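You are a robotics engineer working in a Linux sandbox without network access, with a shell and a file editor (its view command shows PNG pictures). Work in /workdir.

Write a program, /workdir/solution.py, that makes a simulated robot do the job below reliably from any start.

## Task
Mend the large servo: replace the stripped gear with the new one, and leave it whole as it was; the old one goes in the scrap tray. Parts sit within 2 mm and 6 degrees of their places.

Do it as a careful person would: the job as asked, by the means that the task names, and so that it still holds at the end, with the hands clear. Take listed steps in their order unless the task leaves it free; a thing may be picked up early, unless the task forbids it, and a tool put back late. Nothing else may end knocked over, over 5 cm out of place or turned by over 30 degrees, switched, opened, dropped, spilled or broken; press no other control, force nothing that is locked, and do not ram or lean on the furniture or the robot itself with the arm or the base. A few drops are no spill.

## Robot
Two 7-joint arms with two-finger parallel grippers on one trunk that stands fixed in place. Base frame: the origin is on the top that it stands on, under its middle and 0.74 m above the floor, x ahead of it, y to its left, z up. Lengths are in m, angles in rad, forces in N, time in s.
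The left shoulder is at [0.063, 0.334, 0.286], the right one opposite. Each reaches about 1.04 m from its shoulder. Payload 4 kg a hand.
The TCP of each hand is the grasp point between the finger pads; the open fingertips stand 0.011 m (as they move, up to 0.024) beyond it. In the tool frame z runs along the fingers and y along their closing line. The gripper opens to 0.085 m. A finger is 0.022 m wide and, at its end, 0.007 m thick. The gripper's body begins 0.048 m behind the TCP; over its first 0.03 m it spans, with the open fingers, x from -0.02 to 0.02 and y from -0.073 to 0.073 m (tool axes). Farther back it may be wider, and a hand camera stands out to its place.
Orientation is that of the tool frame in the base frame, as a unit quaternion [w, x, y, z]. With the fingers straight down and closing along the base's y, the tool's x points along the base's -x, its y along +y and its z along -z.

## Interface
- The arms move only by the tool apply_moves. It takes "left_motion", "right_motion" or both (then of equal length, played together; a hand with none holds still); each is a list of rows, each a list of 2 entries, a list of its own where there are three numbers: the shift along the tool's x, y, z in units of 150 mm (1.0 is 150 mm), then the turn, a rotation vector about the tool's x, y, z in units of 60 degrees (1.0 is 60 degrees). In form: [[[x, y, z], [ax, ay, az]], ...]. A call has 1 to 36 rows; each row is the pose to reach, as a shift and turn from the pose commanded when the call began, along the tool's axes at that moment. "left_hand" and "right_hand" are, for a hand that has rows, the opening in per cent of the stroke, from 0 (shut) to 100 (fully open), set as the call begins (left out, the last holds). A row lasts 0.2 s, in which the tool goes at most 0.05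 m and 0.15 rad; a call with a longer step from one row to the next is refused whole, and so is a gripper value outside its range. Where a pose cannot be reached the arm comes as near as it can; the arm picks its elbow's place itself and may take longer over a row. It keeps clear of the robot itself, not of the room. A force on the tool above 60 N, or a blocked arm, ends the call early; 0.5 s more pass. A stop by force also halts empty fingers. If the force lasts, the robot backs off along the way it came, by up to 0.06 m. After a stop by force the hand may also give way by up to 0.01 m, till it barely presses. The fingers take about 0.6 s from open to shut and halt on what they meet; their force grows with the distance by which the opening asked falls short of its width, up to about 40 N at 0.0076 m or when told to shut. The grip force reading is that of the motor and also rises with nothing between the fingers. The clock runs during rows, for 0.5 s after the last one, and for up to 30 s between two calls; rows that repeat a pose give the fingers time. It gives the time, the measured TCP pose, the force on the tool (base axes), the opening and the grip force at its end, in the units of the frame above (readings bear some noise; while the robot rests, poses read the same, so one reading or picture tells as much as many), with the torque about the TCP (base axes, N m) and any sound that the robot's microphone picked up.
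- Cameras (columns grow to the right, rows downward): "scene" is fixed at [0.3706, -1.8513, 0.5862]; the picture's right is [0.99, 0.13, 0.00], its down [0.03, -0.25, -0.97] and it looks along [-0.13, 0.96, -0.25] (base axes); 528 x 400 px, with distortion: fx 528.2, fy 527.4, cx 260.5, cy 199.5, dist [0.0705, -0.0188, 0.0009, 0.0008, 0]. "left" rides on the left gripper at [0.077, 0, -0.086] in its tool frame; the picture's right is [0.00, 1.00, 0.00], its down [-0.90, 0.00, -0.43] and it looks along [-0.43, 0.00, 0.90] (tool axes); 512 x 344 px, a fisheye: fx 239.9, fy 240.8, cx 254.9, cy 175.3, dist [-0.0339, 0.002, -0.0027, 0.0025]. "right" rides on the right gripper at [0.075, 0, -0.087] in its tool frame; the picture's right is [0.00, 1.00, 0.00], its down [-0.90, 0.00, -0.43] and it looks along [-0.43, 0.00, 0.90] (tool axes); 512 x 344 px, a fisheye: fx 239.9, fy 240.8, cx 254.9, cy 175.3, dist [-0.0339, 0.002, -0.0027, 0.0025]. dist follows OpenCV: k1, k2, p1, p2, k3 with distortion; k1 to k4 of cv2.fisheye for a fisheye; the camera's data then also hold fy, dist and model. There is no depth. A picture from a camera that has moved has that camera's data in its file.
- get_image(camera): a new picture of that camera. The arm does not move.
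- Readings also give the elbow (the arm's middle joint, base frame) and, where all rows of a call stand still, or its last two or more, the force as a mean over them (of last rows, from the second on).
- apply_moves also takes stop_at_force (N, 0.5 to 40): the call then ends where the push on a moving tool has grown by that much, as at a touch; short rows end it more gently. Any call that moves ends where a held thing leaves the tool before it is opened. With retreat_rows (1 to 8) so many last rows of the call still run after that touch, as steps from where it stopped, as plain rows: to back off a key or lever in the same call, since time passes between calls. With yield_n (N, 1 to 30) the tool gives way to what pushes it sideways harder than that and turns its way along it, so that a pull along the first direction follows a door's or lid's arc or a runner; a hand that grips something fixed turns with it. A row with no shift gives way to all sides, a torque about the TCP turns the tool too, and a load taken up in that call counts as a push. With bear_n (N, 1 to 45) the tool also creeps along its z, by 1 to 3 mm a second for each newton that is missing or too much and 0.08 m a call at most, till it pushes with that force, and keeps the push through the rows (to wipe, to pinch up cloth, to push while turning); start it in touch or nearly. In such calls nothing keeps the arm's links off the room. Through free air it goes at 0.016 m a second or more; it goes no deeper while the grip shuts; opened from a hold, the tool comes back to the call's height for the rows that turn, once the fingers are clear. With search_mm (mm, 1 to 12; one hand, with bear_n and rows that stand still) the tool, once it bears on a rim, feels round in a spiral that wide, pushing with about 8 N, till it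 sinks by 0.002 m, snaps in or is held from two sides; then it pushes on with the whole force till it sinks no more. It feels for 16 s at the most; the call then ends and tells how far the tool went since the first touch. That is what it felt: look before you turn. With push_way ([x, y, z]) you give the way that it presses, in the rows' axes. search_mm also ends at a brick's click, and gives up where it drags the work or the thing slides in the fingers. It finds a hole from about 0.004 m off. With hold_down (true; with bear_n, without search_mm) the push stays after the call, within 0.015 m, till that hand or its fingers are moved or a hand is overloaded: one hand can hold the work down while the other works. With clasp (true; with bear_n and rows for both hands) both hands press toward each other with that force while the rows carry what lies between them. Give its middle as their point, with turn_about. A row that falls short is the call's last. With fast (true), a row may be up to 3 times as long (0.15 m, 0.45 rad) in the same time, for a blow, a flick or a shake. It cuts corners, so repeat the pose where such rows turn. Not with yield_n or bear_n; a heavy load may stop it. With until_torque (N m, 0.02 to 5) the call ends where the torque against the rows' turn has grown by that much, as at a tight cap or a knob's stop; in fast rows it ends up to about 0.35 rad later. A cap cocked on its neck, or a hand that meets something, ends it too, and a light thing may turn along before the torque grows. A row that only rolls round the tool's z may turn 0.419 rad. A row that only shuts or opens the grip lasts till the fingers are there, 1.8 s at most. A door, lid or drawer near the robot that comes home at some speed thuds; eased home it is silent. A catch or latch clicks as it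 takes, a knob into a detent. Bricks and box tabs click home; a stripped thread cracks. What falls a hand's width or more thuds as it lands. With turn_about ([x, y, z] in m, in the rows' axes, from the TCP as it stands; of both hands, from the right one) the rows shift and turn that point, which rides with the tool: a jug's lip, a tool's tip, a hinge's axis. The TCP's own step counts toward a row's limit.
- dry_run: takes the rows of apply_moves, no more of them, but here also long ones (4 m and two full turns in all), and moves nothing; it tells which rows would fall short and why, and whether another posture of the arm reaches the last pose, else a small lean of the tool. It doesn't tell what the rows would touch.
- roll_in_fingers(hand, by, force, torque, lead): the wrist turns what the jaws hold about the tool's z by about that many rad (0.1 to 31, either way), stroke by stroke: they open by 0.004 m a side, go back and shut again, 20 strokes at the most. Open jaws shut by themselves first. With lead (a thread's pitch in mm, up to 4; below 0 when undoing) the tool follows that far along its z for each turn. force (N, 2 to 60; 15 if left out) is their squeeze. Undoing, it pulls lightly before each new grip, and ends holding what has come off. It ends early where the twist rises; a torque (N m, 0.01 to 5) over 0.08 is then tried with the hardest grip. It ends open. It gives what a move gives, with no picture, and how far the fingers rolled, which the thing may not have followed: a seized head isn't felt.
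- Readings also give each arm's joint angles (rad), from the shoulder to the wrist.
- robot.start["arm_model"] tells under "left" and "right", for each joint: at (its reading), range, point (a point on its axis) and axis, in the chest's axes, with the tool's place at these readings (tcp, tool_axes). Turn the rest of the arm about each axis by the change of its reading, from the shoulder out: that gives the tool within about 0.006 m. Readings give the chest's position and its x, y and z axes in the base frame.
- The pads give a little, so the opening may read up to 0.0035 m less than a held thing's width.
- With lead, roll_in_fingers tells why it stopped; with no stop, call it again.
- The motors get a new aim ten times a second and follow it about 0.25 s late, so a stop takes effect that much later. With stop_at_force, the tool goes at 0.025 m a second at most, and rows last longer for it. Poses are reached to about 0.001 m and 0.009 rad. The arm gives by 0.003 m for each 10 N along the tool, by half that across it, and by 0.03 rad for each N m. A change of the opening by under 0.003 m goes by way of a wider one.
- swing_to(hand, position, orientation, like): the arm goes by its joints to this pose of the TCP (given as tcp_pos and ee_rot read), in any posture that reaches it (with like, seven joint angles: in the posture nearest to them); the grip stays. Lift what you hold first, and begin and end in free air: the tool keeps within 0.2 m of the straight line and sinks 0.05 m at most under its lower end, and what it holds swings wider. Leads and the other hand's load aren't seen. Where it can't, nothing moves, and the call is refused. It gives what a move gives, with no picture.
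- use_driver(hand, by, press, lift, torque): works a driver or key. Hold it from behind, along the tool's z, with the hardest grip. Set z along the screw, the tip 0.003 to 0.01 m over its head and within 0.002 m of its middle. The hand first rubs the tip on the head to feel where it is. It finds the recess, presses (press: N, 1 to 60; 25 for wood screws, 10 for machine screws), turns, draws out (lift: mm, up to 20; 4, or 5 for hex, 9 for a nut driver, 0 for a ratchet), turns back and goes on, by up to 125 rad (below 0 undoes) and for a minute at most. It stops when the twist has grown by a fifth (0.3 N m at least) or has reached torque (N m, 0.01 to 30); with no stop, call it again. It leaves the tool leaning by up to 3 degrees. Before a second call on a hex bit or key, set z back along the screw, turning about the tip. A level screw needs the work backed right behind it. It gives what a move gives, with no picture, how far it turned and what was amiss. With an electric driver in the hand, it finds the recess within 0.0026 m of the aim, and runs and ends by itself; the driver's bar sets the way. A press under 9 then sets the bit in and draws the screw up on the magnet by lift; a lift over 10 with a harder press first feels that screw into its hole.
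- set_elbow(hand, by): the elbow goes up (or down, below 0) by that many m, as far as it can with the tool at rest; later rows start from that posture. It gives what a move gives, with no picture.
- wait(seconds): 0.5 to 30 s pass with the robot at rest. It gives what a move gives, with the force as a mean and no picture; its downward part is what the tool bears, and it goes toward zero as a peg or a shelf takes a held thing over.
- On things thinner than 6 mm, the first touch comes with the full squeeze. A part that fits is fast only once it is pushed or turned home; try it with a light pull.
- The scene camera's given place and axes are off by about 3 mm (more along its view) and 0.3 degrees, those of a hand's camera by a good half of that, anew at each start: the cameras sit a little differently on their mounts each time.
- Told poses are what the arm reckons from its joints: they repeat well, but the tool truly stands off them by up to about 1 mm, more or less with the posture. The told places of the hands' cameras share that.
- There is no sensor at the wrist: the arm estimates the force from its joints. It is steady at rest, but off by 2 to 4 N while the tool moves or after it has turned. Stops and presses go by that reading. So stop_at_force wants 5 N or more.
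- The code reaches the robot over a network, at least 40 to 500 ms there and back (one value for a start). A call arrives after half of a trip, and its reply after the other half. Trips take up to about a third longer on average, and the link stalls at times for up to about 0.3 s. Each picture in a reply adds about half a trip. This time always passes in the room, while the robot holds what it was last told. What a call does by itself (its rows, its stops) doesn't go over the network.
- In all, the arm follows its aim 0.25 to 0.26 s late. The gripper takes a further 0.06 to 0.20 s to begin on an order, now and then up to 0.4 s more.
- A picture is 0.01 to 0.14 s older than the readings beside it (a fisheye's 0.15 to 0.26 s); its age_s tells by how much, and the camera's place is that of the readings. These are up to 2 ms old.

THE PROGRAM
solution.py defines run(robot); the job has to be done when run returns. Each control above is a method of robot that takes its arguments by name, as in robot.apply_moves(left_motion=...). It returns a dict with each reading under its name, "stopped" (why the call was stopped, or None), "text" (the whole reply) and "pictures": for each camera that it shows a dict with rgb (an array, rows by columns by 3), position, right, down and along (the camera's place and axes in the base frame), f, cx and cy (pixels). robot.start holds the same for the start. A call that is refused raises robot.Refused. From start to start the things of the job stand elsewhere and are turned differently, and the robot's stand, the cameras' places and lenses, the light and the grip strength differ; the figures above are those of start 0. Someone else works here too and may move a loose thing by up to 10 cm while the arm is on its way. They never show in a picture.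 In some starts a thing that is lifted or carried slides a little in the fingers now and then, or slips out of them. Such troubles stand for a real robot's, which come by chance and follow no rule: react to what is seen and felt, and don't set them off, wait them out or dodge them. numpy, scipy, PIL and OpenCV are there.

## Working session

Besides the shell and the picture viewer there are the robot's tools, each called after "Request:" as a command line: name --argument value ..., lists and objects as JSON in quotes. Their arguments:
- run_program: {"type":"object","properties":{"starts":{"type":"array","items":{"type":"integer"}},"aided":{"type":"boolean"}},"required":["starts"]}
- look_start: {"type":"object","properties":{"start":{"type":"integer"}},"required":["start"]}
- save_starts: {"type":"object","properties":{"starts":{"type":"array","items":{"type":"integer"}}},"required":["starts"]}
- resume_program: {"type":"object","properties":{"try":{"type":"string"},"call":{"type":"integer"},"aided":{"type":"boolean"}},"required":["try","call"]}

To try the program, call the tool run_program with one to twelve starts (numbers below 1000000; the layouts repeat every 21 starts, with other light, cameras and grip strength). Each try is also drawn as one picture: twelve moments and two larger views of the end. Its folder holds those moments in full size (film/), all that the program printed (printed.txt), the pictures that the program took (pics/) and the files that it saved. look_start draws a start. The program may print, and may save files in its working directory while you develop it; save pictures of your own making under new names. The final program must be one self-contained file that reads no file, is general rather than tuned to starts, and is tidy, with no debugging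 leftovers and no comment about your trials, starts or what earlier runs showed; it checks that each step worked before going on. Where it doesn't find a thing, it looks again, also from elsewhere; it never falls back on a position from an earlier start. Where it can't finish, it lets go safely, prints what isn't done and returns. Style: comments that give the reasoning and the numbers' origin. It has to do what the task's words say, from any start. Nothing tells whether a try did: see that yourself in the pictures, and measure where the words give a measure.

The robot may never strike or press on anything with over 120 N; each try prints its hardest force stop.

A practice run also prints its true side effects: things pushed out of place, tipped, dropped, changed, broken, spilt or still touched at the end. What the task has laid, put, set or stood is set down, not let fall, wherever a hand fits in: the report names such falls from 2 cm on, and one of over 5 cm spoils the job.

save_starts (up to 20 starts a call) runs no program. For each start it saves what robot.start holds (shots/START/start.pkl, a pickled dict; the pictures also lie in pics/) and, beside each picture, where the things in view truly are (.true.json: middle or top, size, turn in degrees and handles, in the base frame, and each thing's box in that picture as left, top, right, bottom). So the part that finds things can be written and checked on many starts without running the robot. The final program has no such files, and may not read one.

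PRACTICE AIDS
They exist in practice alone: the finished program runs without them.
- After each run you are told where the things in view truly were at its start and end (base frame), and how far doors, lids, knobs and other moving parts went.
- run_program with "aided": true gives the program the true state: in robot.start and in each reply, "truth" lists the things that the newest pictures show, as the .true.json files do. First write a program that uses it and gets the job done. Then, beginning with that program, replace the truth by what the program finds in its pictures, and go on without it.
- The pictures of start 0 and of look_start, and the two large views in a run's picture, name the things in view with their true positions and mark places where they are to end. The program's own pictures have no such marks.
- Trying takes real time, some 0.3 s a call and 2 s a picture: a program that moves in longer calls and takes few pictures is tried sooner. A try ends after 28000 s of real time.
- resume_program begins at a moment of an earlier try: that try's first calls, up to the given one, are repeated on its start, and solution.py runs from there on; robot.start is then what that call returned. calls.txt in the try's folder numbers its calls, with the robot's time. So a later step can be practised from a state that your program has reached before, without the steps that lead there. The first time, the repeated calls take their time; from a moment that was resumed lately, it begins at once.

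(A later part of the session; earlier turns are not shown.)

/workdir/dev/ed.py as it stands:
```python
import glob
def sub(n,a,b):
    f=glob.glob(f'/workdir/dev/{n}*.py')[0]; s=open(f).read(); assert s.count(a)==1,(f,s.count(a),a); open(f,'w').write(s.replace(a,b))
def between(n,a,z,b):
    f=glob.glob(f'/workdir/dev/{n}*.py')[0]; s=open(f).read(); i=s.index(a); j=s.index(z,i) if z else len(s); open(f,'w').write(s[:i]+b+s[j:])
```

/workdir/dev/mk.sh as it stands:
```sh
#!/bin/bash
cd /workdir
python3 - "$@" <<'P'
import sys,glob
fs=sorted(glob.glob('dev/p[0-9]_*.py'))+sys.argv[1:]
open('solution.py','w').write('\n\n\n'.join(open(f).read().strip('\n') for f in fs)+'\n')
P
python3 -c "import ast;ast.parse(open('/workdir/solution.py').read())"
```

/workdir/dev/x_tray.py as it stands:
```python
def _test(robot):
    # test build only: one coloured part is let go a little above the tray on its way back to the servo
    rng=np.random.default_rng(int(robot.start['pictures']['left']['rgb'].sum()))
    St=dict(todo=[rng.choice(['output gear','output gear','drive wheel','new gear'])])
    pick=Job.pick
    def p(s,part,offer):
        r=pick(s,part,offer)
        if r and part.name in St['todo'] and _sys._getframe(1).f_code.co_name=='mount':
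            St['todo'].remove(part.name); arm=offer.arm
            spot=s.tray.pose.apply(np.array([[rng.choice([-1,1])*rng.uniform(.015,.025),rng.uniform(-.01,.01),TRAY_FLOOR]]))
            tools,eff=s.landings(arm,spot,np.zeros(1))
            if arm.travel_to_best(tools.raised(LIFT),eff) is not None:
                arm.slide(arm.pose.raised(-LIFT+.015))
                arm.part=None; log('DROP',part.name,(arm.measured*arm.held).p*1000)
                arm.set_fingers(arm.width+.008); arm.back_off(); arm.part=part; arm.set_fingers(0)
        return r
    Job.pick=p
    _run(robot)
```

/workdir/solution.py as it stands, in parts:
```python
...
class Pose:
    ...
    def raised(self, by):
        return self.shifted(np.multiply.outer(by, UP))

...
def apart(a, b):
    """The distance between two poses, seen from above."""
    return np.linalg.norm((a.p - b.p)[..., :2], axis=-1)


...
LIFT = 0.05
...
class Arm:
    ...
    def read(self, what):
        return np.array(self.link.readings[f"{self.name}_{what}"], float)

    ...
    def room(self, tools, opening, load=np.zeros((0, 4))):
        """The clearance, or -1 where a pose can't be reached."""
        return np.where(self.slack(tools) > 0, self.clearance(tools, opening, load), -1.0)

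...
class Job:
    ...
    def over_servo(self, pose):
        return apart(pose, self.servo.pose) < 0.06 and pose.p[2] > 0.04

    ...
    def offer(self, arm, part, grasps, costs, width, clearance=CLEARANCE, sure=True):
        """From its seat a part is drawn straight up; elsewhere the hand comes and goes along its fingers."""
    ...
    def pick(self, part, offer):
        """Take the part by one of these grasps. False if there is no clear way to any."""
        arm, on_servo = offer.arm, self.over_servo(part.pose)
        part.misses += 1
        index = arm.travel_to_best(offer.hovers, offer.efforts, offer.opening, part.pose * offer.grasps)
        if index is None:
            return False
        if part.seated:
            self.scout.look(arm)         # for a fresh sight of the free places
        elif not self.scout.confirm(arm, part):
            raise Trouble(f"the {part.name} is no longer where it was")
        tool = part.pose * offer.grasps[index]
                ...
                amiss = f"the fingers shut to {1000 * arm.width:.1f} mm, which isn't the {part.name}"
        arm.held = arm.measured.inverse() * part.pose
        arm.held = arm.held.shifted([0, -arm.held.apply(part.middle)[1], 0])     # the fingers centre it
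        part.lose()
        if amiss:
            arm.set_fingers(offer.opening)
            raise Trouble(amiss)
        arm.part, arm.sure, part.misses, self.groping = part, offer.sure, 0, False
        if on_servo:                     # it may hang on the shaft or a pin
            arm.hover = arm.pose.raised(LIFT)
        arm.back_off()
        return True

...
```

Request:
run_program --starts '[7078,7080,7082,7085,7088,7091]' --aided true

```text
start 7078: the program ran to its end; ended at 368 s after 233 calls; force stops 0; side effects: none; picture: runs/048_start7078/film.png
truly, at the start (base frame, m): new gear middle [0.161, 0.321, 0.008], turned 45.0 degrees; gear cover middle [0.177, 0.03, 0.062], turned -90.0 degrees; drive wheel middle [0.177, 0.014, 0.086], turned -90.0 degrees; scrap top [0.275, -0.013, 0.004], turned 92.0 degrees; leaflet middle [0.504, 0.001, 0.133], turned -94.0 degrees; scrap tray middle [0.275, -0.013, 0.012], turned 92.0 degrees; trackball ball middle [0.238, -0.247, 0.025], turned 179.0 degrees; small dish middle [0.238, -0.247, 0.011], turned -84.0 degrees; gear holder middle [0.121, 0.147, 0.011], turned -121.0 degrees; small dish middle [0.227, 0.42, 0.011], turned -90.0 degrees
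truly, at the end (base frame, m): new gear middle [0.177, 0.033, 0.06], turned -30.0 degrees; gear cover middle [0.177, 0.03, 0.062], turned -90.0 degrees; drive wheel middle [0.177, 0.014, 0.086], turned -91.0 degrees; stripped gear middle [0.274, -0.012, 0.012], turned -150.0 degrees; scrap top [0.275, -0.013, 0.004], turned 92.0 degrees; position card middle [0.466, -0.435, 0.124], turned -90.0 degrees; puzzle piece middle [0.217, 0.615, 0.009], turned -88.0 degrees; puzzle piece middle [0.077, 0.615, 0.009], turned -93.0 degrees; puzzle piece middle [0.217, 0.518, 0.009], turned 179.0 degrees; puzzle piece middle [0.077, 0.518, 0.009], turned -1.0 degrees; puzzle piece middle [0.077, 0.421, 0.009], turned -177.0 degrees; small dish middle [0.227, 0.42, 0.011], turned -90.0 degrees; trackball ball middle [0.238, -0.247, 0.025], turned 179.0 degrees; small dish middle [0.238, -0.247, 0.011], turned -84.0 degrees
Trying again: the output gear slipped out of the fingers.
The servo is mended, and the stripped gear lies in the scrap tray.

start 7080: the program ran to its end; ended at 443 s after 243 calls; force stops 0; side effects: none; picture: runs/048_start7080/film.png
truly, at the start (base frame, m): new gear middle [0.119, 0.22, 0.02], turned -101.0 degrees; gear cover middle [0.177, 0.03, 0.062], turned -90.0 degrees; drive wheel middle [0.177, 0.014, 0.086], turned -90.0 degrees; scrap top [0.067, -0.151, 0.004], turned -92.0 degrees; leaflet middle [0.461, 0.106, 0.133], turned -91.0 degrees; small dish middle [0.227, 0.42, 0.011], turned -90.0 degrees; gear holder middle [0.136, 0.198, 0.011], turned -112.0 degrees; trackball ball middle [0.246, -0.151, 0.025], turned 167.0 degrees; small dish middle [0.246, -0.151, 0.011], turned -96.0 degrees; puzzle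 piece middle [0.217, 0.518, 0.009], turned 179.0 degrees
truly, at the end (base frame, m): new gear middle [0.177, 0.033, 0.06], turned -9.0 degrees; gear cover middle [0.177, 0.03, 0.062], turned -90.0 degrees; drive wheel middle [0.177, 0.014, 0.086], turned -90.0 degrees; stripped gear middle [0.068, -0.15, 0.012], turned -119.0 degrees; scrap top [0.067, -0.151, 0.004], turned -92.0 degrees; position card middle [0.466, -0.435, 0.124], turned -90.0 degrees; puzzle piece middle [0.217, 0.615, 0.009], turned -88.0 degrees; puzzle piece middle [0.077, 0.615, 0.009], turned -93.0 degrees; puzzle piece middle [0.217, 0.518, 0.009], turned 179.0 degrees; puzzle piece middle [0.077, 0.518, 0.009], turned -1.0 degrees; puzzle piece middle [0.077, 0.421, 0.009], turned -177.0 degrees; small dish middle [0.227, 0.42, 0.011], turned -90.0 degrees
Trying again: the output gear slipped out of the fingers.
The servo is mended, and the stripped gear lies in the scrap tray.

start 7082: the program ran to its end; ended at 655 s after 324 calls; force stops 0; side effects: none; picture: runs/048_start7082/film.png
truly, at the start (base frame, m): new gear middle [0.217, 0.014, 0.008], turned 166.0 degrees; gear cover middle [0.127, 0.03, 0.062], turned -90.0 degrees; drive wheel middle [0.127, 0.014, 0.086], turned -90.0 degrees; scrap top [0.099, -0.204, 0.004], turned -54.0 degrees; leaflet middle [0.429, 0.069, 0.133], turned -95.0 degrees; position card middle [0.416, -0.435, 0.124], turned -90.0 degrees; trackball ball middle [0.26, -0.085, 0.025], turned -173.0 degrees; small dish middle [0.26, -0.085, 0.011], turned -76.0 degrees
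truly, at the end (base frame, m): output gear middle [0.127, 0.014, 0.069], turned -91.0 degrees; gear cover middle [0.127, 0.03, 0.062], turned -90.0 degrees; drive wheel middle [0.127, 0.014, 0.086], turned -121.0 degrees; stripped gear middle [0.108, -0.197, 0.012], turned 12.0 degrees; scrap top [0.099, -0.204, 0.004], turned -53.0 degrees; position card middle [0.416, -0.435, 0.124], turned -90.0 degrees; puzzle piece middle [0.167, 0.615, 0.009], turned -88.0 degrees; puzzle piece middle [0.027, 0.615, 0.009], turned -93.0 degrees; puzzle piece middle [0.167, 0.518, 0.009], turned 179.0 degrees; puzzle piece middle [0.027, 0.518, 0.009], turned -1.0 degrees; small dish middle [0.177, 0.42, 0.011], turned -90.0 degrees; puzzle piece middle [0.027, 0.421, 0.009], turned -177.0 degrees
Trying again: the drive wheel slipped out of the fingers.
Trying again: the fingers met something on their way to the drive wheel.
Trying again: the fingers met something on their way to the drive wheel.
The servo is mended, and the stripped gear lies in the scrap tray.

start 7085: the program ran to its end; ended at 471 s after 281 calls; force stops 0; side effects: none; picture: runs/048_start7085/film.png
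truly, at the start (base frame, m): new gear middle [0.204, 0.071, 0.008], turned -47.0 degrees; gear cover middle [0.127, 0.03, 0.062], turned -90.0 degrees; drive wheel middle [0.127, 0.014, 0.086], turned -90.0 degrees; scrap top [0.11, -0.124, 0.004], turned -65.0 degrees; leaflet middle [0.446, 0.055, 0.133], turned -92.0 degrees; trackball ball middle [0.281, -0.053, 0.025], turned 150.0 degrees; small dish middle [0.281, -0.053, 0.011], turned -113.0 degrees; position card middle [0.416, -0.435, 0.124], turned -90.0 degrees; scrap tray middle [0.11, -0.124, 0.012], turned -65.0 degrees
truly, at the end (base frame, m): output gear middle [0.127, 0.015, 0.069], turned -98.0 degrees; gear cover middle [0.127, 0.03, 0.062], turned -90.0 degrees; drive wheel middle [0.127, 0.015, 0.086], turned -90.0 degrees; stripped gear middle [0.111, -0.124, 0.012], turned -90.0 degrees; scrap top [0.11, -0.124, 0.004], turned -65.0 degrees; position card middle [0.416, -0.435, 0.124], turned -90.0 degrees; puzzle piece middle [0.167, 0.615, 0.009], turned -88.0 degrees; puzzle piece middle [0.167, 0.518, 0.009], turned 179.0 degrees; small dish middle [0.177, 0.42, 0.011], turned -90.0 degrees; puzzle piece middle [0.027, 0.421, 0.009], turned -177.0 degrees
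Trying again: the output gear slipped out of the fingers.
The servo is mended, and the stripped gear lies in the scrap tray.

start 7088: the program ran to its end; ended at 502 s after 314 calls; force stops 0; side effects: none; picture: runs/048_start7088/film.png
truly, at the start (base frame, m): new gear middle [0.124, 0.007, 0.011], turned 0.0 degrees; gear cover middle [0.177, 0.03, 0.062], turned -90.0 degrees; drive wheel middle [0.177, 0.014, 0.086], turned -90.0 degrees; scrap top [0.274, 0.076, 0.004], turned -76.0 degrees; leaflet middle [0.449, 0.009, 0.133], turned -89.0 degrees; trackball ball middle [0.24, -0.149, 0.025], turned -177.0 degrees; small dish middle [0.24, -0.149, 0.011], turned -80.0 degrees; scrap tray middle [0.274, 0.076, 0.012], turned -76.0 degrees; small dish middle [0.227, 0.42, 0.011], turned -90.0 degrees; position card middle [0.466, -0.435, 0.124], turned -90.0 degrees; gear holder middle [0.111, 0.186, 0.011], turned -80.0 degrees
truly, at the end (base frame, m): gear cover middle [0.177, 0.03, 0.062], turned -91.0 degrees; drive wheel middle [0.177, 0.014, 0.086], turned -91.0 degrees; stripped gear middle [0.254, 0.048, 0.012], turned -76.0 degrees; scrap top [0.273, 0.076, 0.004], turned -76.0 degrees; position card middle [0.466, -0.435, 0.124], turned -90.0 degrees; puzzle piece middle [0.217, 0.615, 0.009], turned -88.0 degrees; puzzle piece middle [0.077, 0.615, 0.009], turned -93.0 degrees; puzzle piece middle [0.217, 0.518, 0.009], turned 179.0 degrees; puzzle piece middle [0.077, 0.518, 0.009], turned -1.0 degrees; puzzle piece middle [0.077, 0.421, 0.009], turned -177.0 degrees; small dish middle [0.227, 0.42, 0.011], turned -90.0 degrees
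Trying again: the drive wheel slipped out of the fingers.
Trying again: the fingers shut to 10.4 mm, which isn't the drive wheel.
The servo is mended, and the stripped gear lies in the scrap tray.

start 7091: the program ran to its end; ended at 452 s after 259 calls; force stops 0; side effects: none; picture: runs/048_start7091/film.png
truly, at the start (base frame, m): new gear middle [0.087, 0.057, 0.008], turned -173.0 degrees; gear cover middle [0.177, 0.03, 0.062], turned -90.0 degrees; drive wheel middle [0.177, 0.014, 0.086], turned -90.0 degrees; scrap top [0.091, -0.123, 0.004], turned -94.0 degrees; leaflet middle [0.472, 0.001, 0.133], turned -88.0 degrees; position card middle [0.466, -0.435, 0.124], turned -90.0 degrees; trackball ball middle [0.182, -0.253, 0.025], turned -161.0 degrees; small dish middle [0.182, -0.253, 0.011], turned -64.0 degrees
truly, at the end (base frame, m): new gear middle [0.177, 0.033, 0.06], turned -129.0 degrees; output gear middle [0.177, 0.014, 0.069], turned -82.0 degrees; gear cover middle [0.177, 0.03, 0.062], turned -90.0 degrees; drive wheel middle [0.177, 0.014, 0.086], turned -90.0 degrees; stripped gear middle [0.081, -0.138, 0.012], turned -98.0 degrees; scrap top [0.081, -0.14, 0.004], turned -70.0 degrees; position card middle [0.466, -0.435, 0.124], turned -90.0 degrees; puzzle piece middle [0.217, 0.615, 0.009], turned -88.0 degrees; puzzle piece middle [0.077, 0.615, 0.009], turned -93.0 degrees; puzzle piece middle [0.217, 0.518, 0.009], turned 179.0 degrees; puzzle piece middle [0.077, 0.518, 0.009], turned -1.0 degrees; puzzle piece middle [0.077, 0.421, 0.009], turned -177.0 degrees; small dish middle [0.227, 0.42, 0.011], turned -90.0 degrees; trackball ball middle [0.182, -0.253, 0.025], turned -161.0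 degrees; small dish middle [0.182, -0.253, 0.011], turned -64.0 degrees
Trying again: the output gear slipped out of the fingers.
The servo is mended, and the stripped gear lies in the scrap tray.
```

```bash
cd /workdir && bash dev/mk.sh && cat dev/where.py | head -20; python3 dev/where.py 048_start7091 "scrap tray" 0 | cut -c1-150 | head -50; grep -n "DROP" -A60 runs/048_start7091/log.txt | grep -v "look_at" | cut -c1-200 | head -50
```

```text
"""where.py run part from : true place of the part in each view from that one on"""
import pickle,sys,glob,numpy as np
V=pickle.load(open(glob.glob(f'runs/{sys.argv[1]}/views.pkl')[0],'rb')); last=None
for i,P in enumerate(V):
    if P['call']<int(sys.argv[3]) or P['call']>int((sys.argv+[99999])[4]): continue
    t=[t for t in P['truth'] or [] if t['name']==sys.argv[2]]; s=t and (t[0]['centre'],t[0]['tilt'])
    print(f"{i}:{P['arm'][0]}({P['tcp'][0]*1e3:.0f},{P['tcp'][1]*1e3:.0f},{P['tcp'][2]*1e3:.0f})",'-' if not t else '+' if s==last else s,end='; '); last=s or last
print()
0:l(420,330,320) -; 1:r(420,-330,320) -; 2:r(372,-510,320) ([0.091, -0.123, 0.012], 0); 3:l(266,35,320) +; 4:l(153,678,319) +; 5:r(267,-35,320) +; 6:r
138:[133 235s] DROP output gear [  97.3 -150.4   20. ]
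139-[134 236s]     r set_fingers<p<mount 3 [  99.5 -141.9   61.7] yaw 75.0 tilt 168.5 err [-0.5 -0.1  0.2] F [-0.1 -1.4  0.6] w 16.0 elb 20 q 0.43 -0.09 0.07 0.46 -0.12
140-[135 238s]     r slide<back_off<p 3 [ 100.  -141.6   97.1] yaw 75.0 tilt 168.5 err [0.  0.2 0.6] F [ 0.9 -1.5  0.7] w 16.4 elb 18 q 0.31 -0.12 0.04 0.62 -0.09
141-[136 239s] TROUBLE the output gear slipped out of the fingers | []
142-[137 241s]     r set_fingers<persist<mend 3 [ 100.  -141.5   96.7] yaw 75.0 tilt 168.5 err [0.  0.3 0.2] F [ 0.7 -1.4  0.6] w 20.0 elb 19 q 0.31 -0.12 0.04 0.62 -0.10
144-[140 243s]   look 24 right
146-[143 246s]   look 25 right
148-[146 250s]   look 26 right
150-[149 254s]   look 27 right
151-[149 254s]   best_fit output gear [  98.3 -151.3    6.7] yaw 3.4 tilt 41.9 match 0.87 TRUE [0.101, -0.161, 0.02] z [-0.003, 0.043] yaw -103.0 tilt 44
152-[149 254s] found output gear [  98.3 -151.3    6.7] yaw -97.1 tilt 41.9 TRUE [0.101, -0.161, 0.02] z [-0.003, 0.043] yaw -103.0 tilt 44
153-[149 254s]   cross True right [ 160.6 -130.    95. ] [ 371.9 -510.   320. ]
154-[150 264s]     r travel<go_home<pick 11 [ 342.2 -105.8  320.6] yaw -52.0 tilt 179.8 err [0.1 0.4 0.6] F [0.6 0.6 0.4] w 84.8 elb 32 q 0.14 0.74 -0.10 1.34 -1.45
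155-[151 267s]     r travel<go_home<pick 13 [ 371.4 -509.8  320. ] yaw -30.0 tilt 179.7 err [-0.5  0.2  0. ] F [0.3 0.1 0.5] w 84.8 elb 56 q 0.17 1.06 -0.15 1.35 0.20
156-[152 267s]   roundabout 3 0.0s [36.  47.1 32.   0.   0.  -0. ] [ 53.5 -52.1   8.2 121.8  50.6  39.4]
157-[152 267s]   cross True left [153.3 677.7 320. ] [ 126.1 -200.4   82.1]
158-[153 270s]     l travel<pick<p 11 [418.  373.2 318.6] yaw 7.1 tilt 179.5 err [ 0.5 -0.1 -1.4] F [-2.   2.6  3.4] w 27.6 elb 23 q 0.14 -0.34 0.06 1.33 -0.06
159-[154 273s]     l travel<pick<p 11 [261.8  10.3 293.7] yaw -50.7 tilt 176.2 err [ 0.5 -0.3 -2.5] F [-0.7  1.6  3.8] w 27.6 elb 77 q 0.33 -0.77 0.22 1.36 -0.35
160-[155 276s]     l travel<pick<p 11 [ 126.9 -199.9   79.3] yaw 0.9 tilt 143.2 err [ 0.8  0.5 -2.8] F [-1.8  2.2  3.4] w 27.6 elb 50 q 1.28 -0.42 0.10 1.86 -1.36
161-[156 277s]     l travel<pick<p 2 [ 127.1 -200.5   82.3] yaw 0.9 tilt 143.3 err [ 1.  -0.1  0.2] F [-1.   2.2  2.9] w 27.6 elb 49 q 1.28 -0.42 0.09 1.87 -1.36
162-[157 277s]   look 28 left
163-[157 277s]   confirm output gear True [  96.3 -146.7    6.7] yaw -95.0 tilt 41.9 match 0.67 sight 1.00 TRUE [0.101, -0.161, 0.02] z [-0.003, 0.043] yaw -103.0 tilt 44
164-[158 279s]     l slide<pick<p 3 [ 125.7 -181.9   66.3] yaw 7.8 tilt 139.3 err [0.1 0.1 0.8] F [-1.9  2.9  4. ] w 27.6 elb 76 q 1.22 -0.49 -0.02 1.62 -1.34
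165-[159 281s]     l feel<pick<p 6 [ 115.1 -168.4   42. ] yaw 7.8 tilt 139.3 err [ 0.5 -0.6  0.6] F [ 0.3 -3.   1.2] w 27.6 elb 86 q 1.23 -0.51 0.00 1.52 -1.35
166-[160 283s]     l set_fingers<pick<p 3 [ 115.4 -168.9   43.8] yaw 7.8 tilt 139.3 err [ 0.8 -1.1  2.4] F [ 1.7 -1.4  1.7] w 8.0 elb 86 q 1.23 -0.51 0.00 1.53 -1.35
167-[161 286s]     l slide<back_off<pick 11 [ 126.4 -200.7   81.9] yaw 1.0 tilt 143.1 err [ 0.3 -0.3 -0.2] F [ 0.  -0.2 -0.5] w 6.8 elb 50 q 1.28 -0.43 0.10 1.87 -1.36
168-[163 289s]     l travel<lay_down<park 9 [ 201.9 -100.    98.4] yaw 1.1 tilt 169.8 err [ 0.6 -0.   0.3] F [-0.4 -2.3 -1.9] w 6.8 elb 86 q 0.69 -0.47 0.17 0.87 -1.35
169-[164 292s]     l feel<lay_down<park 8 [201.3 -99.8  60. ] yaw 0.9 tilt 169.8 err [-0.   0.2 -0.1] F [-0.6  1.6  1.8] w 6.8 elb 88 q 0.76 -0.44 0.19 0.76 -1.35
170-[165 294s]     l feel<lay_down<park 11 [ 201.9 -100.5   52. ] yaw 0.9 tilt 169.8 err [ 0.6 -0.5 -0. ] F [ 0.4 -1.2 -0.2] w 6.8 elb 88 q 0.77 -0.43 0.19 0.74 -1.35 stopped in row 8 (left hand): the
171-[166 296s]     l set_fingers<let_go<lay_down 3 [ 201.9 -100.6   52. ] yaw 0.9 tilt 169.8 err [ 0.6 -0.6 -0. ] F [ 0.3 -1.  -0.9] w 16.8 elb 88 q 0.77 -0.43 0.19 0.74 -1.35
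172-[167 297s]     l slide<back_off<let_go 4 [201.8 -99.7  98.3] yaw 0.9 tilt 169.8 err [0.5 0.3 0.2] F [ 0.2 -1.3 -3.8] w 16.8 elb 84 q 0.69 -0.46 0.15 0.85 -1.34
173-[167 297s]   cross True left [ 201.3 -100.    98.1] [153.3 677.7 320. ]
178-[172 310s]   cross True right [ 371.9 -510.   320. ] [ 200.6 -100.7  155. ]
182-[176 318s]   look 29 right
184-[179 320s]   look 30 right
187-[183 327s]    set_elbow [1.611, 0.367, 0.721, 2.379, -0.485, 0.539, -1.545] [0.1946, -0.0949, 0.0956] []
188-[184 327s]   look 31 right
192-[189 337s]   look 32 right
193-[189 337s]   best_fit output gear [195.2 -98.9   1.7] yaw -135.0 tilt 0.9 match 0.92 TRUE [0.195, -0.098, 0.017] z [0.0, 0.034] yaw -74.0 tilt 0
194-[189 337s] found output gear [195.1 -98.9   0. ] yaw -81.5 tilt 0.0 TRUE [0.195, -0.098, 0.017] z [0.0, 0.034] yaw -74.0 tilt 0
196-[192 342s]   look 33 right
197-[192 342s]   sees_seated new gear True 33 ['0.85'] TRUE [0.177, 0.033, 0.06] z [0.052, 0.068] yaw -129.0 tilt 0
198-[194 345s]     r travel<pick<p 7 [194.6 -99.3  92.3] yaw 143.6 tilt 179.6 err [-0.5 -0.4 -0.2] F [ 2.  -0.5  3.5] w 28.4 elb 43 q 0.34 -0.33 0.23 0.46 1.22
```

```bash
cd /workdir && python3 dev/where.py 048_start7091 "scrap tray" 0 | fold -w 200; sed -n 128,138p runs/048_start7091/log.txt | cut -c1-200; grep -n "scrap tray" runs/048_start7091/log.txt | cut -c1-200; grep -n "in_tray\|STEP" runs/048_start7091/log.txt | cut -c1-150
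```

```text
0:l(420,330,320) -; 1:r(420,-330,320) -; 2:r(372,-510,320) ([0.091, -0.123, 0.012], 0); 3:l(266,35,320) +; 4:l(153,678,319) +; 5:r(267,-35,320) +; 6:r(169,63,147) +; 7:r(180,45,150) +; 8:r(179,30,150)
 +; 9:r(50,-64,190) +; 10:r(67,-114,143) +; 11:r(90,75,92) +; 12:r(151,90,95) +; 13:r(108,66,93) +; 14:r(177,14,157) +; 15:r(177,30,130) +; 16:r(177,13,145) +; 17:r(177,33,134) +; 18:r(92,-119,87) +; 
19:r(92,-126,126) +; 20:r(91,-126,125) +; 21:r(87,56,82) +; 22:r(177,33,140) +; 23:r(200,-100,92) +; 24:r(98,-129,153) +; 25:r(89,-146,92) +; 26:r(118,-155,92) +; 27:r(160,-130,96) +; 28:l(127,-200,82
) +; 29:r(200,-101,155) ([0.081, -0.14, 0.012], 0); 30:r(194,-95,95) +; 31:r(195,-95,96) +; 32:r(195,-95,96) +; 33:r(176,33,140) +; 34:r(195,-99,92) +; 35:r(158,24,144) +; 36:r(281,20,82) +; 37:r(177,
30,146) +; 38:r(260,-60,78) +; 39:r(177,30,145) +; 40:r(91,-126,124) +; 41:r(92,-126,124) +; 
[124 220s]   sees_seated new gear True 22 ['0.86'] TRUE [0.177, 0.033, 0.06] z [0.052, 0.068] yaw -129.0 tilt 0
[126 223s]     r travel<pick<p 6 [199.7 -99.8  92.4] yaw 75.0 tilt 179.8 err [-0.6 -0.1 -0.1] F [ 0.   0.2 -0.8] w 27.6 elb 17 q 0.33 -0.10 0.07 0.45 0.21
[127 223s]   look 23 right
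[127 223s]   confirm output gear True [200.3 -99.9   0. ] yaw -90.0 tilt 0.0 match 0.91 sight 1.00 TRUE [0.2, -0.099, 0.017] z [0.0, 0.034] yaw -91.0 tilt 0
[128 224s]     r slide<pick<p 2 [200.5 -99.5  72.3] yaw 75.0 tilt 179.8 err [ 0.2  0.4 -0.2] F [-0.9  0.7 -1.2] w 27.6 elb 17 q 0.39 -0.09 0.09 0.37 0.19
[129 226s]     r feel<pick<p 7 [200.4 -99.5  42.1] yaw 75.0 tilt 179.8 err [ 0.1  0.4 -0.4] F [1.2 0.  1.6] w 27.6 elb 15 q 0.49 -0.06 0.11 0.24 0.17
[130 228s]     r set_fingers<pick<p 3 [200.4 -99.5  42.3] yaw 75.0 tilt 179.8 err [ 0.1  0.4 -0.2] F [1.1 0.2 1.7] w 8.4 elb 15 q 0.49 -0.05 0.11 0.24 0.17
[131 231s]     r slide<back_off<pick 11 [200.8 -99.5  93.2] yaw 75.0 tilt 179.8 err [0.5 0.2 0.7] F [1.  0.  0.2] w 8.4 elb 18 q 0.33 -0.11 0.08 0.46 0.21
[132 234s]     r travel<p<mount 8 [ 100.1 -142.1   96.7] yaw 75.0 tilt 168.5 err [ 0.1 -0.3  0.2] F [ 0.9 -0.2 -0.8] w 8.4 elb 18 q 0.31 -0.11 0.04 0.62 -0.09
[133 235s]     r slide<p<mount 3 [  99.5 -141.9   61.4] yaw 75.0 tilt 168.4 err [-0.5 -0.1 -0.1] F [-0.2 -1.5  0.3] w 8.4 elb 20 q 0.43 -0.09 0.07 0.46 -0.12
[133 235s] DROP output gear [  97.3 -150.4   20. ]
37:[33 63s]   best_fit scrap tray [  90.5 -123.8    0. ] yaw 86.1 tilt 0.0 match 0.94 TRUE [0.091, -0.123, 0.012] z [0.0, 0.024] yaw -94.0 tilt 0
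96:[95 172s]   confirm scrap tray True [  91.7 -126.1    0. ] yaw 86.4 tilt 0.0 match 0.95 sight 0.88 TRUE [0.091, -0.123, 0.012] z [0.0, 0.024] yaw -94.0 tilt 0
1:[0 0s] STEP find_servo cpu 0
24:[22 43s] STEP measure_servo cpu 3
28:[25 48s] STEP find_loose_things cpu 3
49:[44 81s] STEP lay_ready drive wheel cpu 7
62:[58 109s] STEP lay_ready gear cover cpu 8
75:[72 136s] STEP lay_ready output gear cpu 9
87:[85 158s] STEP scrap stripped gear cpu 9
106:[106 188s]   in_tray True TRUE [0.09, -0.123, 0.012] z [0.004, 0.02] yaw -119.0 tilt 0
107:[106 188s] STEP mount new gear cpu 10
125:[121 218s] STEP mount output gear new gear cpu 11
212:[205 365s] STEP mount gear cover output gear new gear cpu 23
232:[223 394s] STEP mount drive wheel gear cover output gear new gear cpu 23
251:[240 420s] STEP make_fast cpu 24
256:[244 428s] STEP g cpu 24
261:[248 432s] STEP scrap stripped gear cpu 24
267:[255 440s]   in_tray True TRUE [0.081, -0.138, 0.012] z [0.004, 0.02] yaw -98.0 tilt 0
268:[255 440s] STEP clear_away cpu 24
```

```bash
cd /workdir && python3 - <<'E'
exec(open('dev/ed.py').read())
if 'in_tray =' not in open(glob.glob('dev/p7*.py')[0]).read():
    sub('p7','''        arm, on_servo = offer.arm, self.over_servo(part.pose)
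''','''        arm = offer.arm
''')
    sub('p7','''        if on_servo:                     # it may hang on the shaft or a pin
            arm.hover = arm.pose.raised(LIFT)
''','''        # On a slanting way out it could hang on the shaft or a pin, or drag the tray by its wall.
        above = arm.pose.raised(LIFT)
        in_tray = self.tray.pose is not None and apart(part.last_pose, self.tray.pose) < 0.05
        if self.over_servo(part.last_pose) or (in_tray and arm.room(above[None], arm.width)[0] > 0):
            arm.hover = above
''')
E
bash dev/mk.sh dev/x_debug.py dev/x_tray.py && grep -n "in_tray =" -B6 -A5 solution.py
```

```text
1618-        if amiss:
1619-            arm.set_fingers(offer.opening)
1620-            raise Trouble(amiss)
1621-        arm.part, arm.sure, part.misses, self.groping = part, offer.sure, 0, False
1622-        # On a slanting way out it could hang on the shaft or a pin, or drag the tray by its wall.
1623-        above = arm.pose.raised(LIFT)
1624:        in_tray = self.tray.pose is not None and apart(part.last_pose, self.tray.pose) < 0.05
1625-        if self.over_servo(part.last_pose) or (in_tray and arm.room(above[None], arm.width)[0] > 0):
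1626-            arm.hover = above
1627-        arm.back_off()
1628-        return True
1629-
```

Request:
run_program --starts '[7091,7094,7096]' --aided true

```text
start 7091: the program ran to its end; ended at 402 s after 226 calls; force stops 0; side effects: none; picture: runs/049_start7091/film.png
truly, at the start (base frame, m): new gear middle [0.087, 0.057, 0.008], turned -173.0 degrees; gear cover middle [0.177, 0.03, 0.062], turned -90.0 degrees; drive wheel middle [0.177, 0.014, 0.086], turned -90.0 degrees; scrap top [0.091, -0.123, 0.004], turned -94.0 degrees; leaflet middle [0.472, 0.001, 0.133], turned -88.0 degrees; position card middle [0.466, -0.435, 0.124], turned -90.0 degrees; trackball ball middle [0.182, -0.253, 0.025], turned -161.0 degrees; small dish middle [0.182, -0.253, 0.011], turned -64.0 degrees
truly, at the end (base frame, m): gear cover middle [0.177, 0.03, 0.062], turned -91.0 degrees; drive wheel middle [0.177, 0.014, 0.086], turned -89.0 degrees; stripped gear middle [0.092, -0.123, 0.012], turned -119.0 degrees; scrap top [0.091, -0.123, 0.004], turned -94.0 degrees; position card middle [0.466, -0.435, 0.124], turned -90.0 degrees; puzzle piece middle [0.217, 0.615, 0.009], turned -88.0 degrees; puzzle piece middle [0.077, 0.615, 0.009], turned -93.0 degrees; puzzle piece middle [0.217, 0.518, 0.009], turned 179.0 degrees; puzzle piece middle [0.077, 0.518, 0.009], turned -1.0 degrees; puzzle piece middle [0.077, 0.421, 0.009], turned -177.0 degrees; small dish middle [0.227, 0.42, 0.011], turned -90.0 degrees; trackball ball middle [0.182, -0.253, 0.025], turned -161.0 degrees; small dish middle [0.182, -0.253, 0.011], turned -64.0 degrees
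Trying again: the output gear slipped out of the fingers.
The servo is mended, and the stripped gear lies in the scrap tray.

start 7094: the program ran to its end; ended at 442 s after 278 calls; force stops 0; side effects: none; picture: runs/049_start7094/film.png
truly, at the start (base frame, m): new gear middle [0.094, 0.258, 0.008], turned -14.0 degrees; gear cover middle [0.177, 0.03, 0.062], turned -90.0 degrees; drive wheel middle [0.177, 0.014, 0.086], turned -90.0 degrees; scrap top [0.279, -0.059, 0.004], turned -91.0 degrees; leaflet middle [0.452, 0.073, 0.133], turned -88.0 degrees; scrap tray middle [0.279, -0.059, 0.012], turned -91.0 degrees; trackball ball middle [0.267, -0.24, 0.025], turned 178.0 degrees; small dish middle [0.267, -0.24, 0.011], turned -85.0 degrees; small dish middle [0.227, 0.42, 0.011], turned -90.0 degrees
truly, at the end (base frame, m): gear cover middle [0.177, 0.03, 0.062], turned -90.0 degrees; drive wheel middle [0.177, 0.014, 0.086], turned -90.0 degrees; stripped gear middle [0.277, -0.06, 0.012], turned -121.0 degrees; scrap top [0.278, -0.059, 0.004], turned -92.0 degrees; position card middle [0.466, -0.435, 0.124], turned -90.0 degrees; puzzle piece middle [0.217, 0.615, 0.009], turned -88.0 degrees; puzzle piece middle [0.077, 0.615, 0.009], turned -93.0 degrees; puzzle piece middle [0.217, 0.518, 0.009], turned 179.0 degrees; puzzle piece middle [0.077, 0.518, 0.009], turned -1.0 degrees; puzzle piece middle [0.077, 0.421, 0.009], turned -177.0 degrees; small dish middle [0.227, 0.42, 0.011], turned -90.0 degrees; trackball ball middle [0.267, -0.24, 0.025], turned 178.0 degrees; small dish middle [0.267, -0.24, 0.011], turned -85.0 degrees
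Trying again: the drive wheel slipped out of the fingers.
The servo is mended, and the stripped gear lies in the scrap tray.

start 7096: the program ran to its end; ended at 672 s after 332 calls; force stops 0; side effects: none; picture: runs/049_start7096/film.png
truly, at the start (base frame, m): new gear middle [0.252, 0.128, 0.008], turned -12.0 degrees; gear cover middle [0.177, 0.08, 0.062], turned -90.0 degrees; drive wheel middle [0.177, 0.065, 0.086], turned -90.0 degrees; scrap top [0.127, -0.073, 0.004], turned -85.0 degrees; leaflet middle [0.486, 0.084, 0.133], turned -92.0 degrees; trackball ball middle [0.252, -0.093, 0.025], turned -177.0 degrees; small dish middle [0.252, -0.093, 0.011], turned -80.0 degrees; scrap tray middle [0.127, -0.073, 0.012], turned -85.0 degrees; small dish middle [0.227, 0.47, 0.011], turned -90.0 degrees; position card middle [0.466, -0.385, 0.124], turned -90.0 degrees; puzzle piece middle [0.217, 0.568, 0.009], turned 179.0 degrees
truly, at the end (base frame, m): new gear middle [0.133, -0.088, 0.018], turned 31.0 degrees; output gear middle [0.28, 0.0, 0.017], turned -121.0 degrees; gear cover middle [0.24, 0.22, 0.013], turned -90.0 degrees; drive wheel middle [0.28, 0.059, 0.008], turned -90.0 degrees; stripped gear middle [0.126, -0.073, 0.012], turned 180.0 degrees; scrap top [0.127, -0.073, 0.004], turned -85.0 degrees; position card middle [0.466, -0.385, 0.124], turned -90.0 degrees; puzzle piece middle [0.217, 0.665, 0.009], turned -88.0 degrees; puzzle piece middle [0.077, 0.665, 0.009], turned -93.0 degrees; puzzle piece middle [0.217, 0.568, 0.009], turned 179.0 degrees; puzzle piece middle [0.077, 0.568, 0.009], turned -1.0 degrees; small dish middle [0.227, 0.47, 0.011], turned -90.0 degrees
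Trying again: the new gear slipped out of the fingers.
Not done: fitting the new gear (the new gear is nowhere to be seen).
Not done: fitting the output gear.
Not done: fitting the gear cover.
Not done: fitting the drive wheel.
Not done: pressing all home.
Not done: looking the servo over.
Not done: putting the stripped gear in the tray.
```

```bash
cd /workdir && bash dev/mk.sh && awk 'length>120{print FILENAME": "FNR": "length}' solution.py; cp solution.py keep/v12.py && cp dev/p[0-9]_*.py keep/v12_src/ && md5sum solution.py && wc -l solution.py && grep -n "open(\|pickle\|truth\|_test\|log(" solution.py | grep -v "np.log"; tail -8 solution.py
```

```text
a2be2c082ca4496abf45d78d5af3ef9e  solution.py
1927 solution.py


def run(robot):
    undone = Job(robot).mend()
    for line in undone:
        print(f"Not done: {line}.")
    if not undone:
        print("The servo is mended, and the stripped gear lies in the scrap tray.")
```

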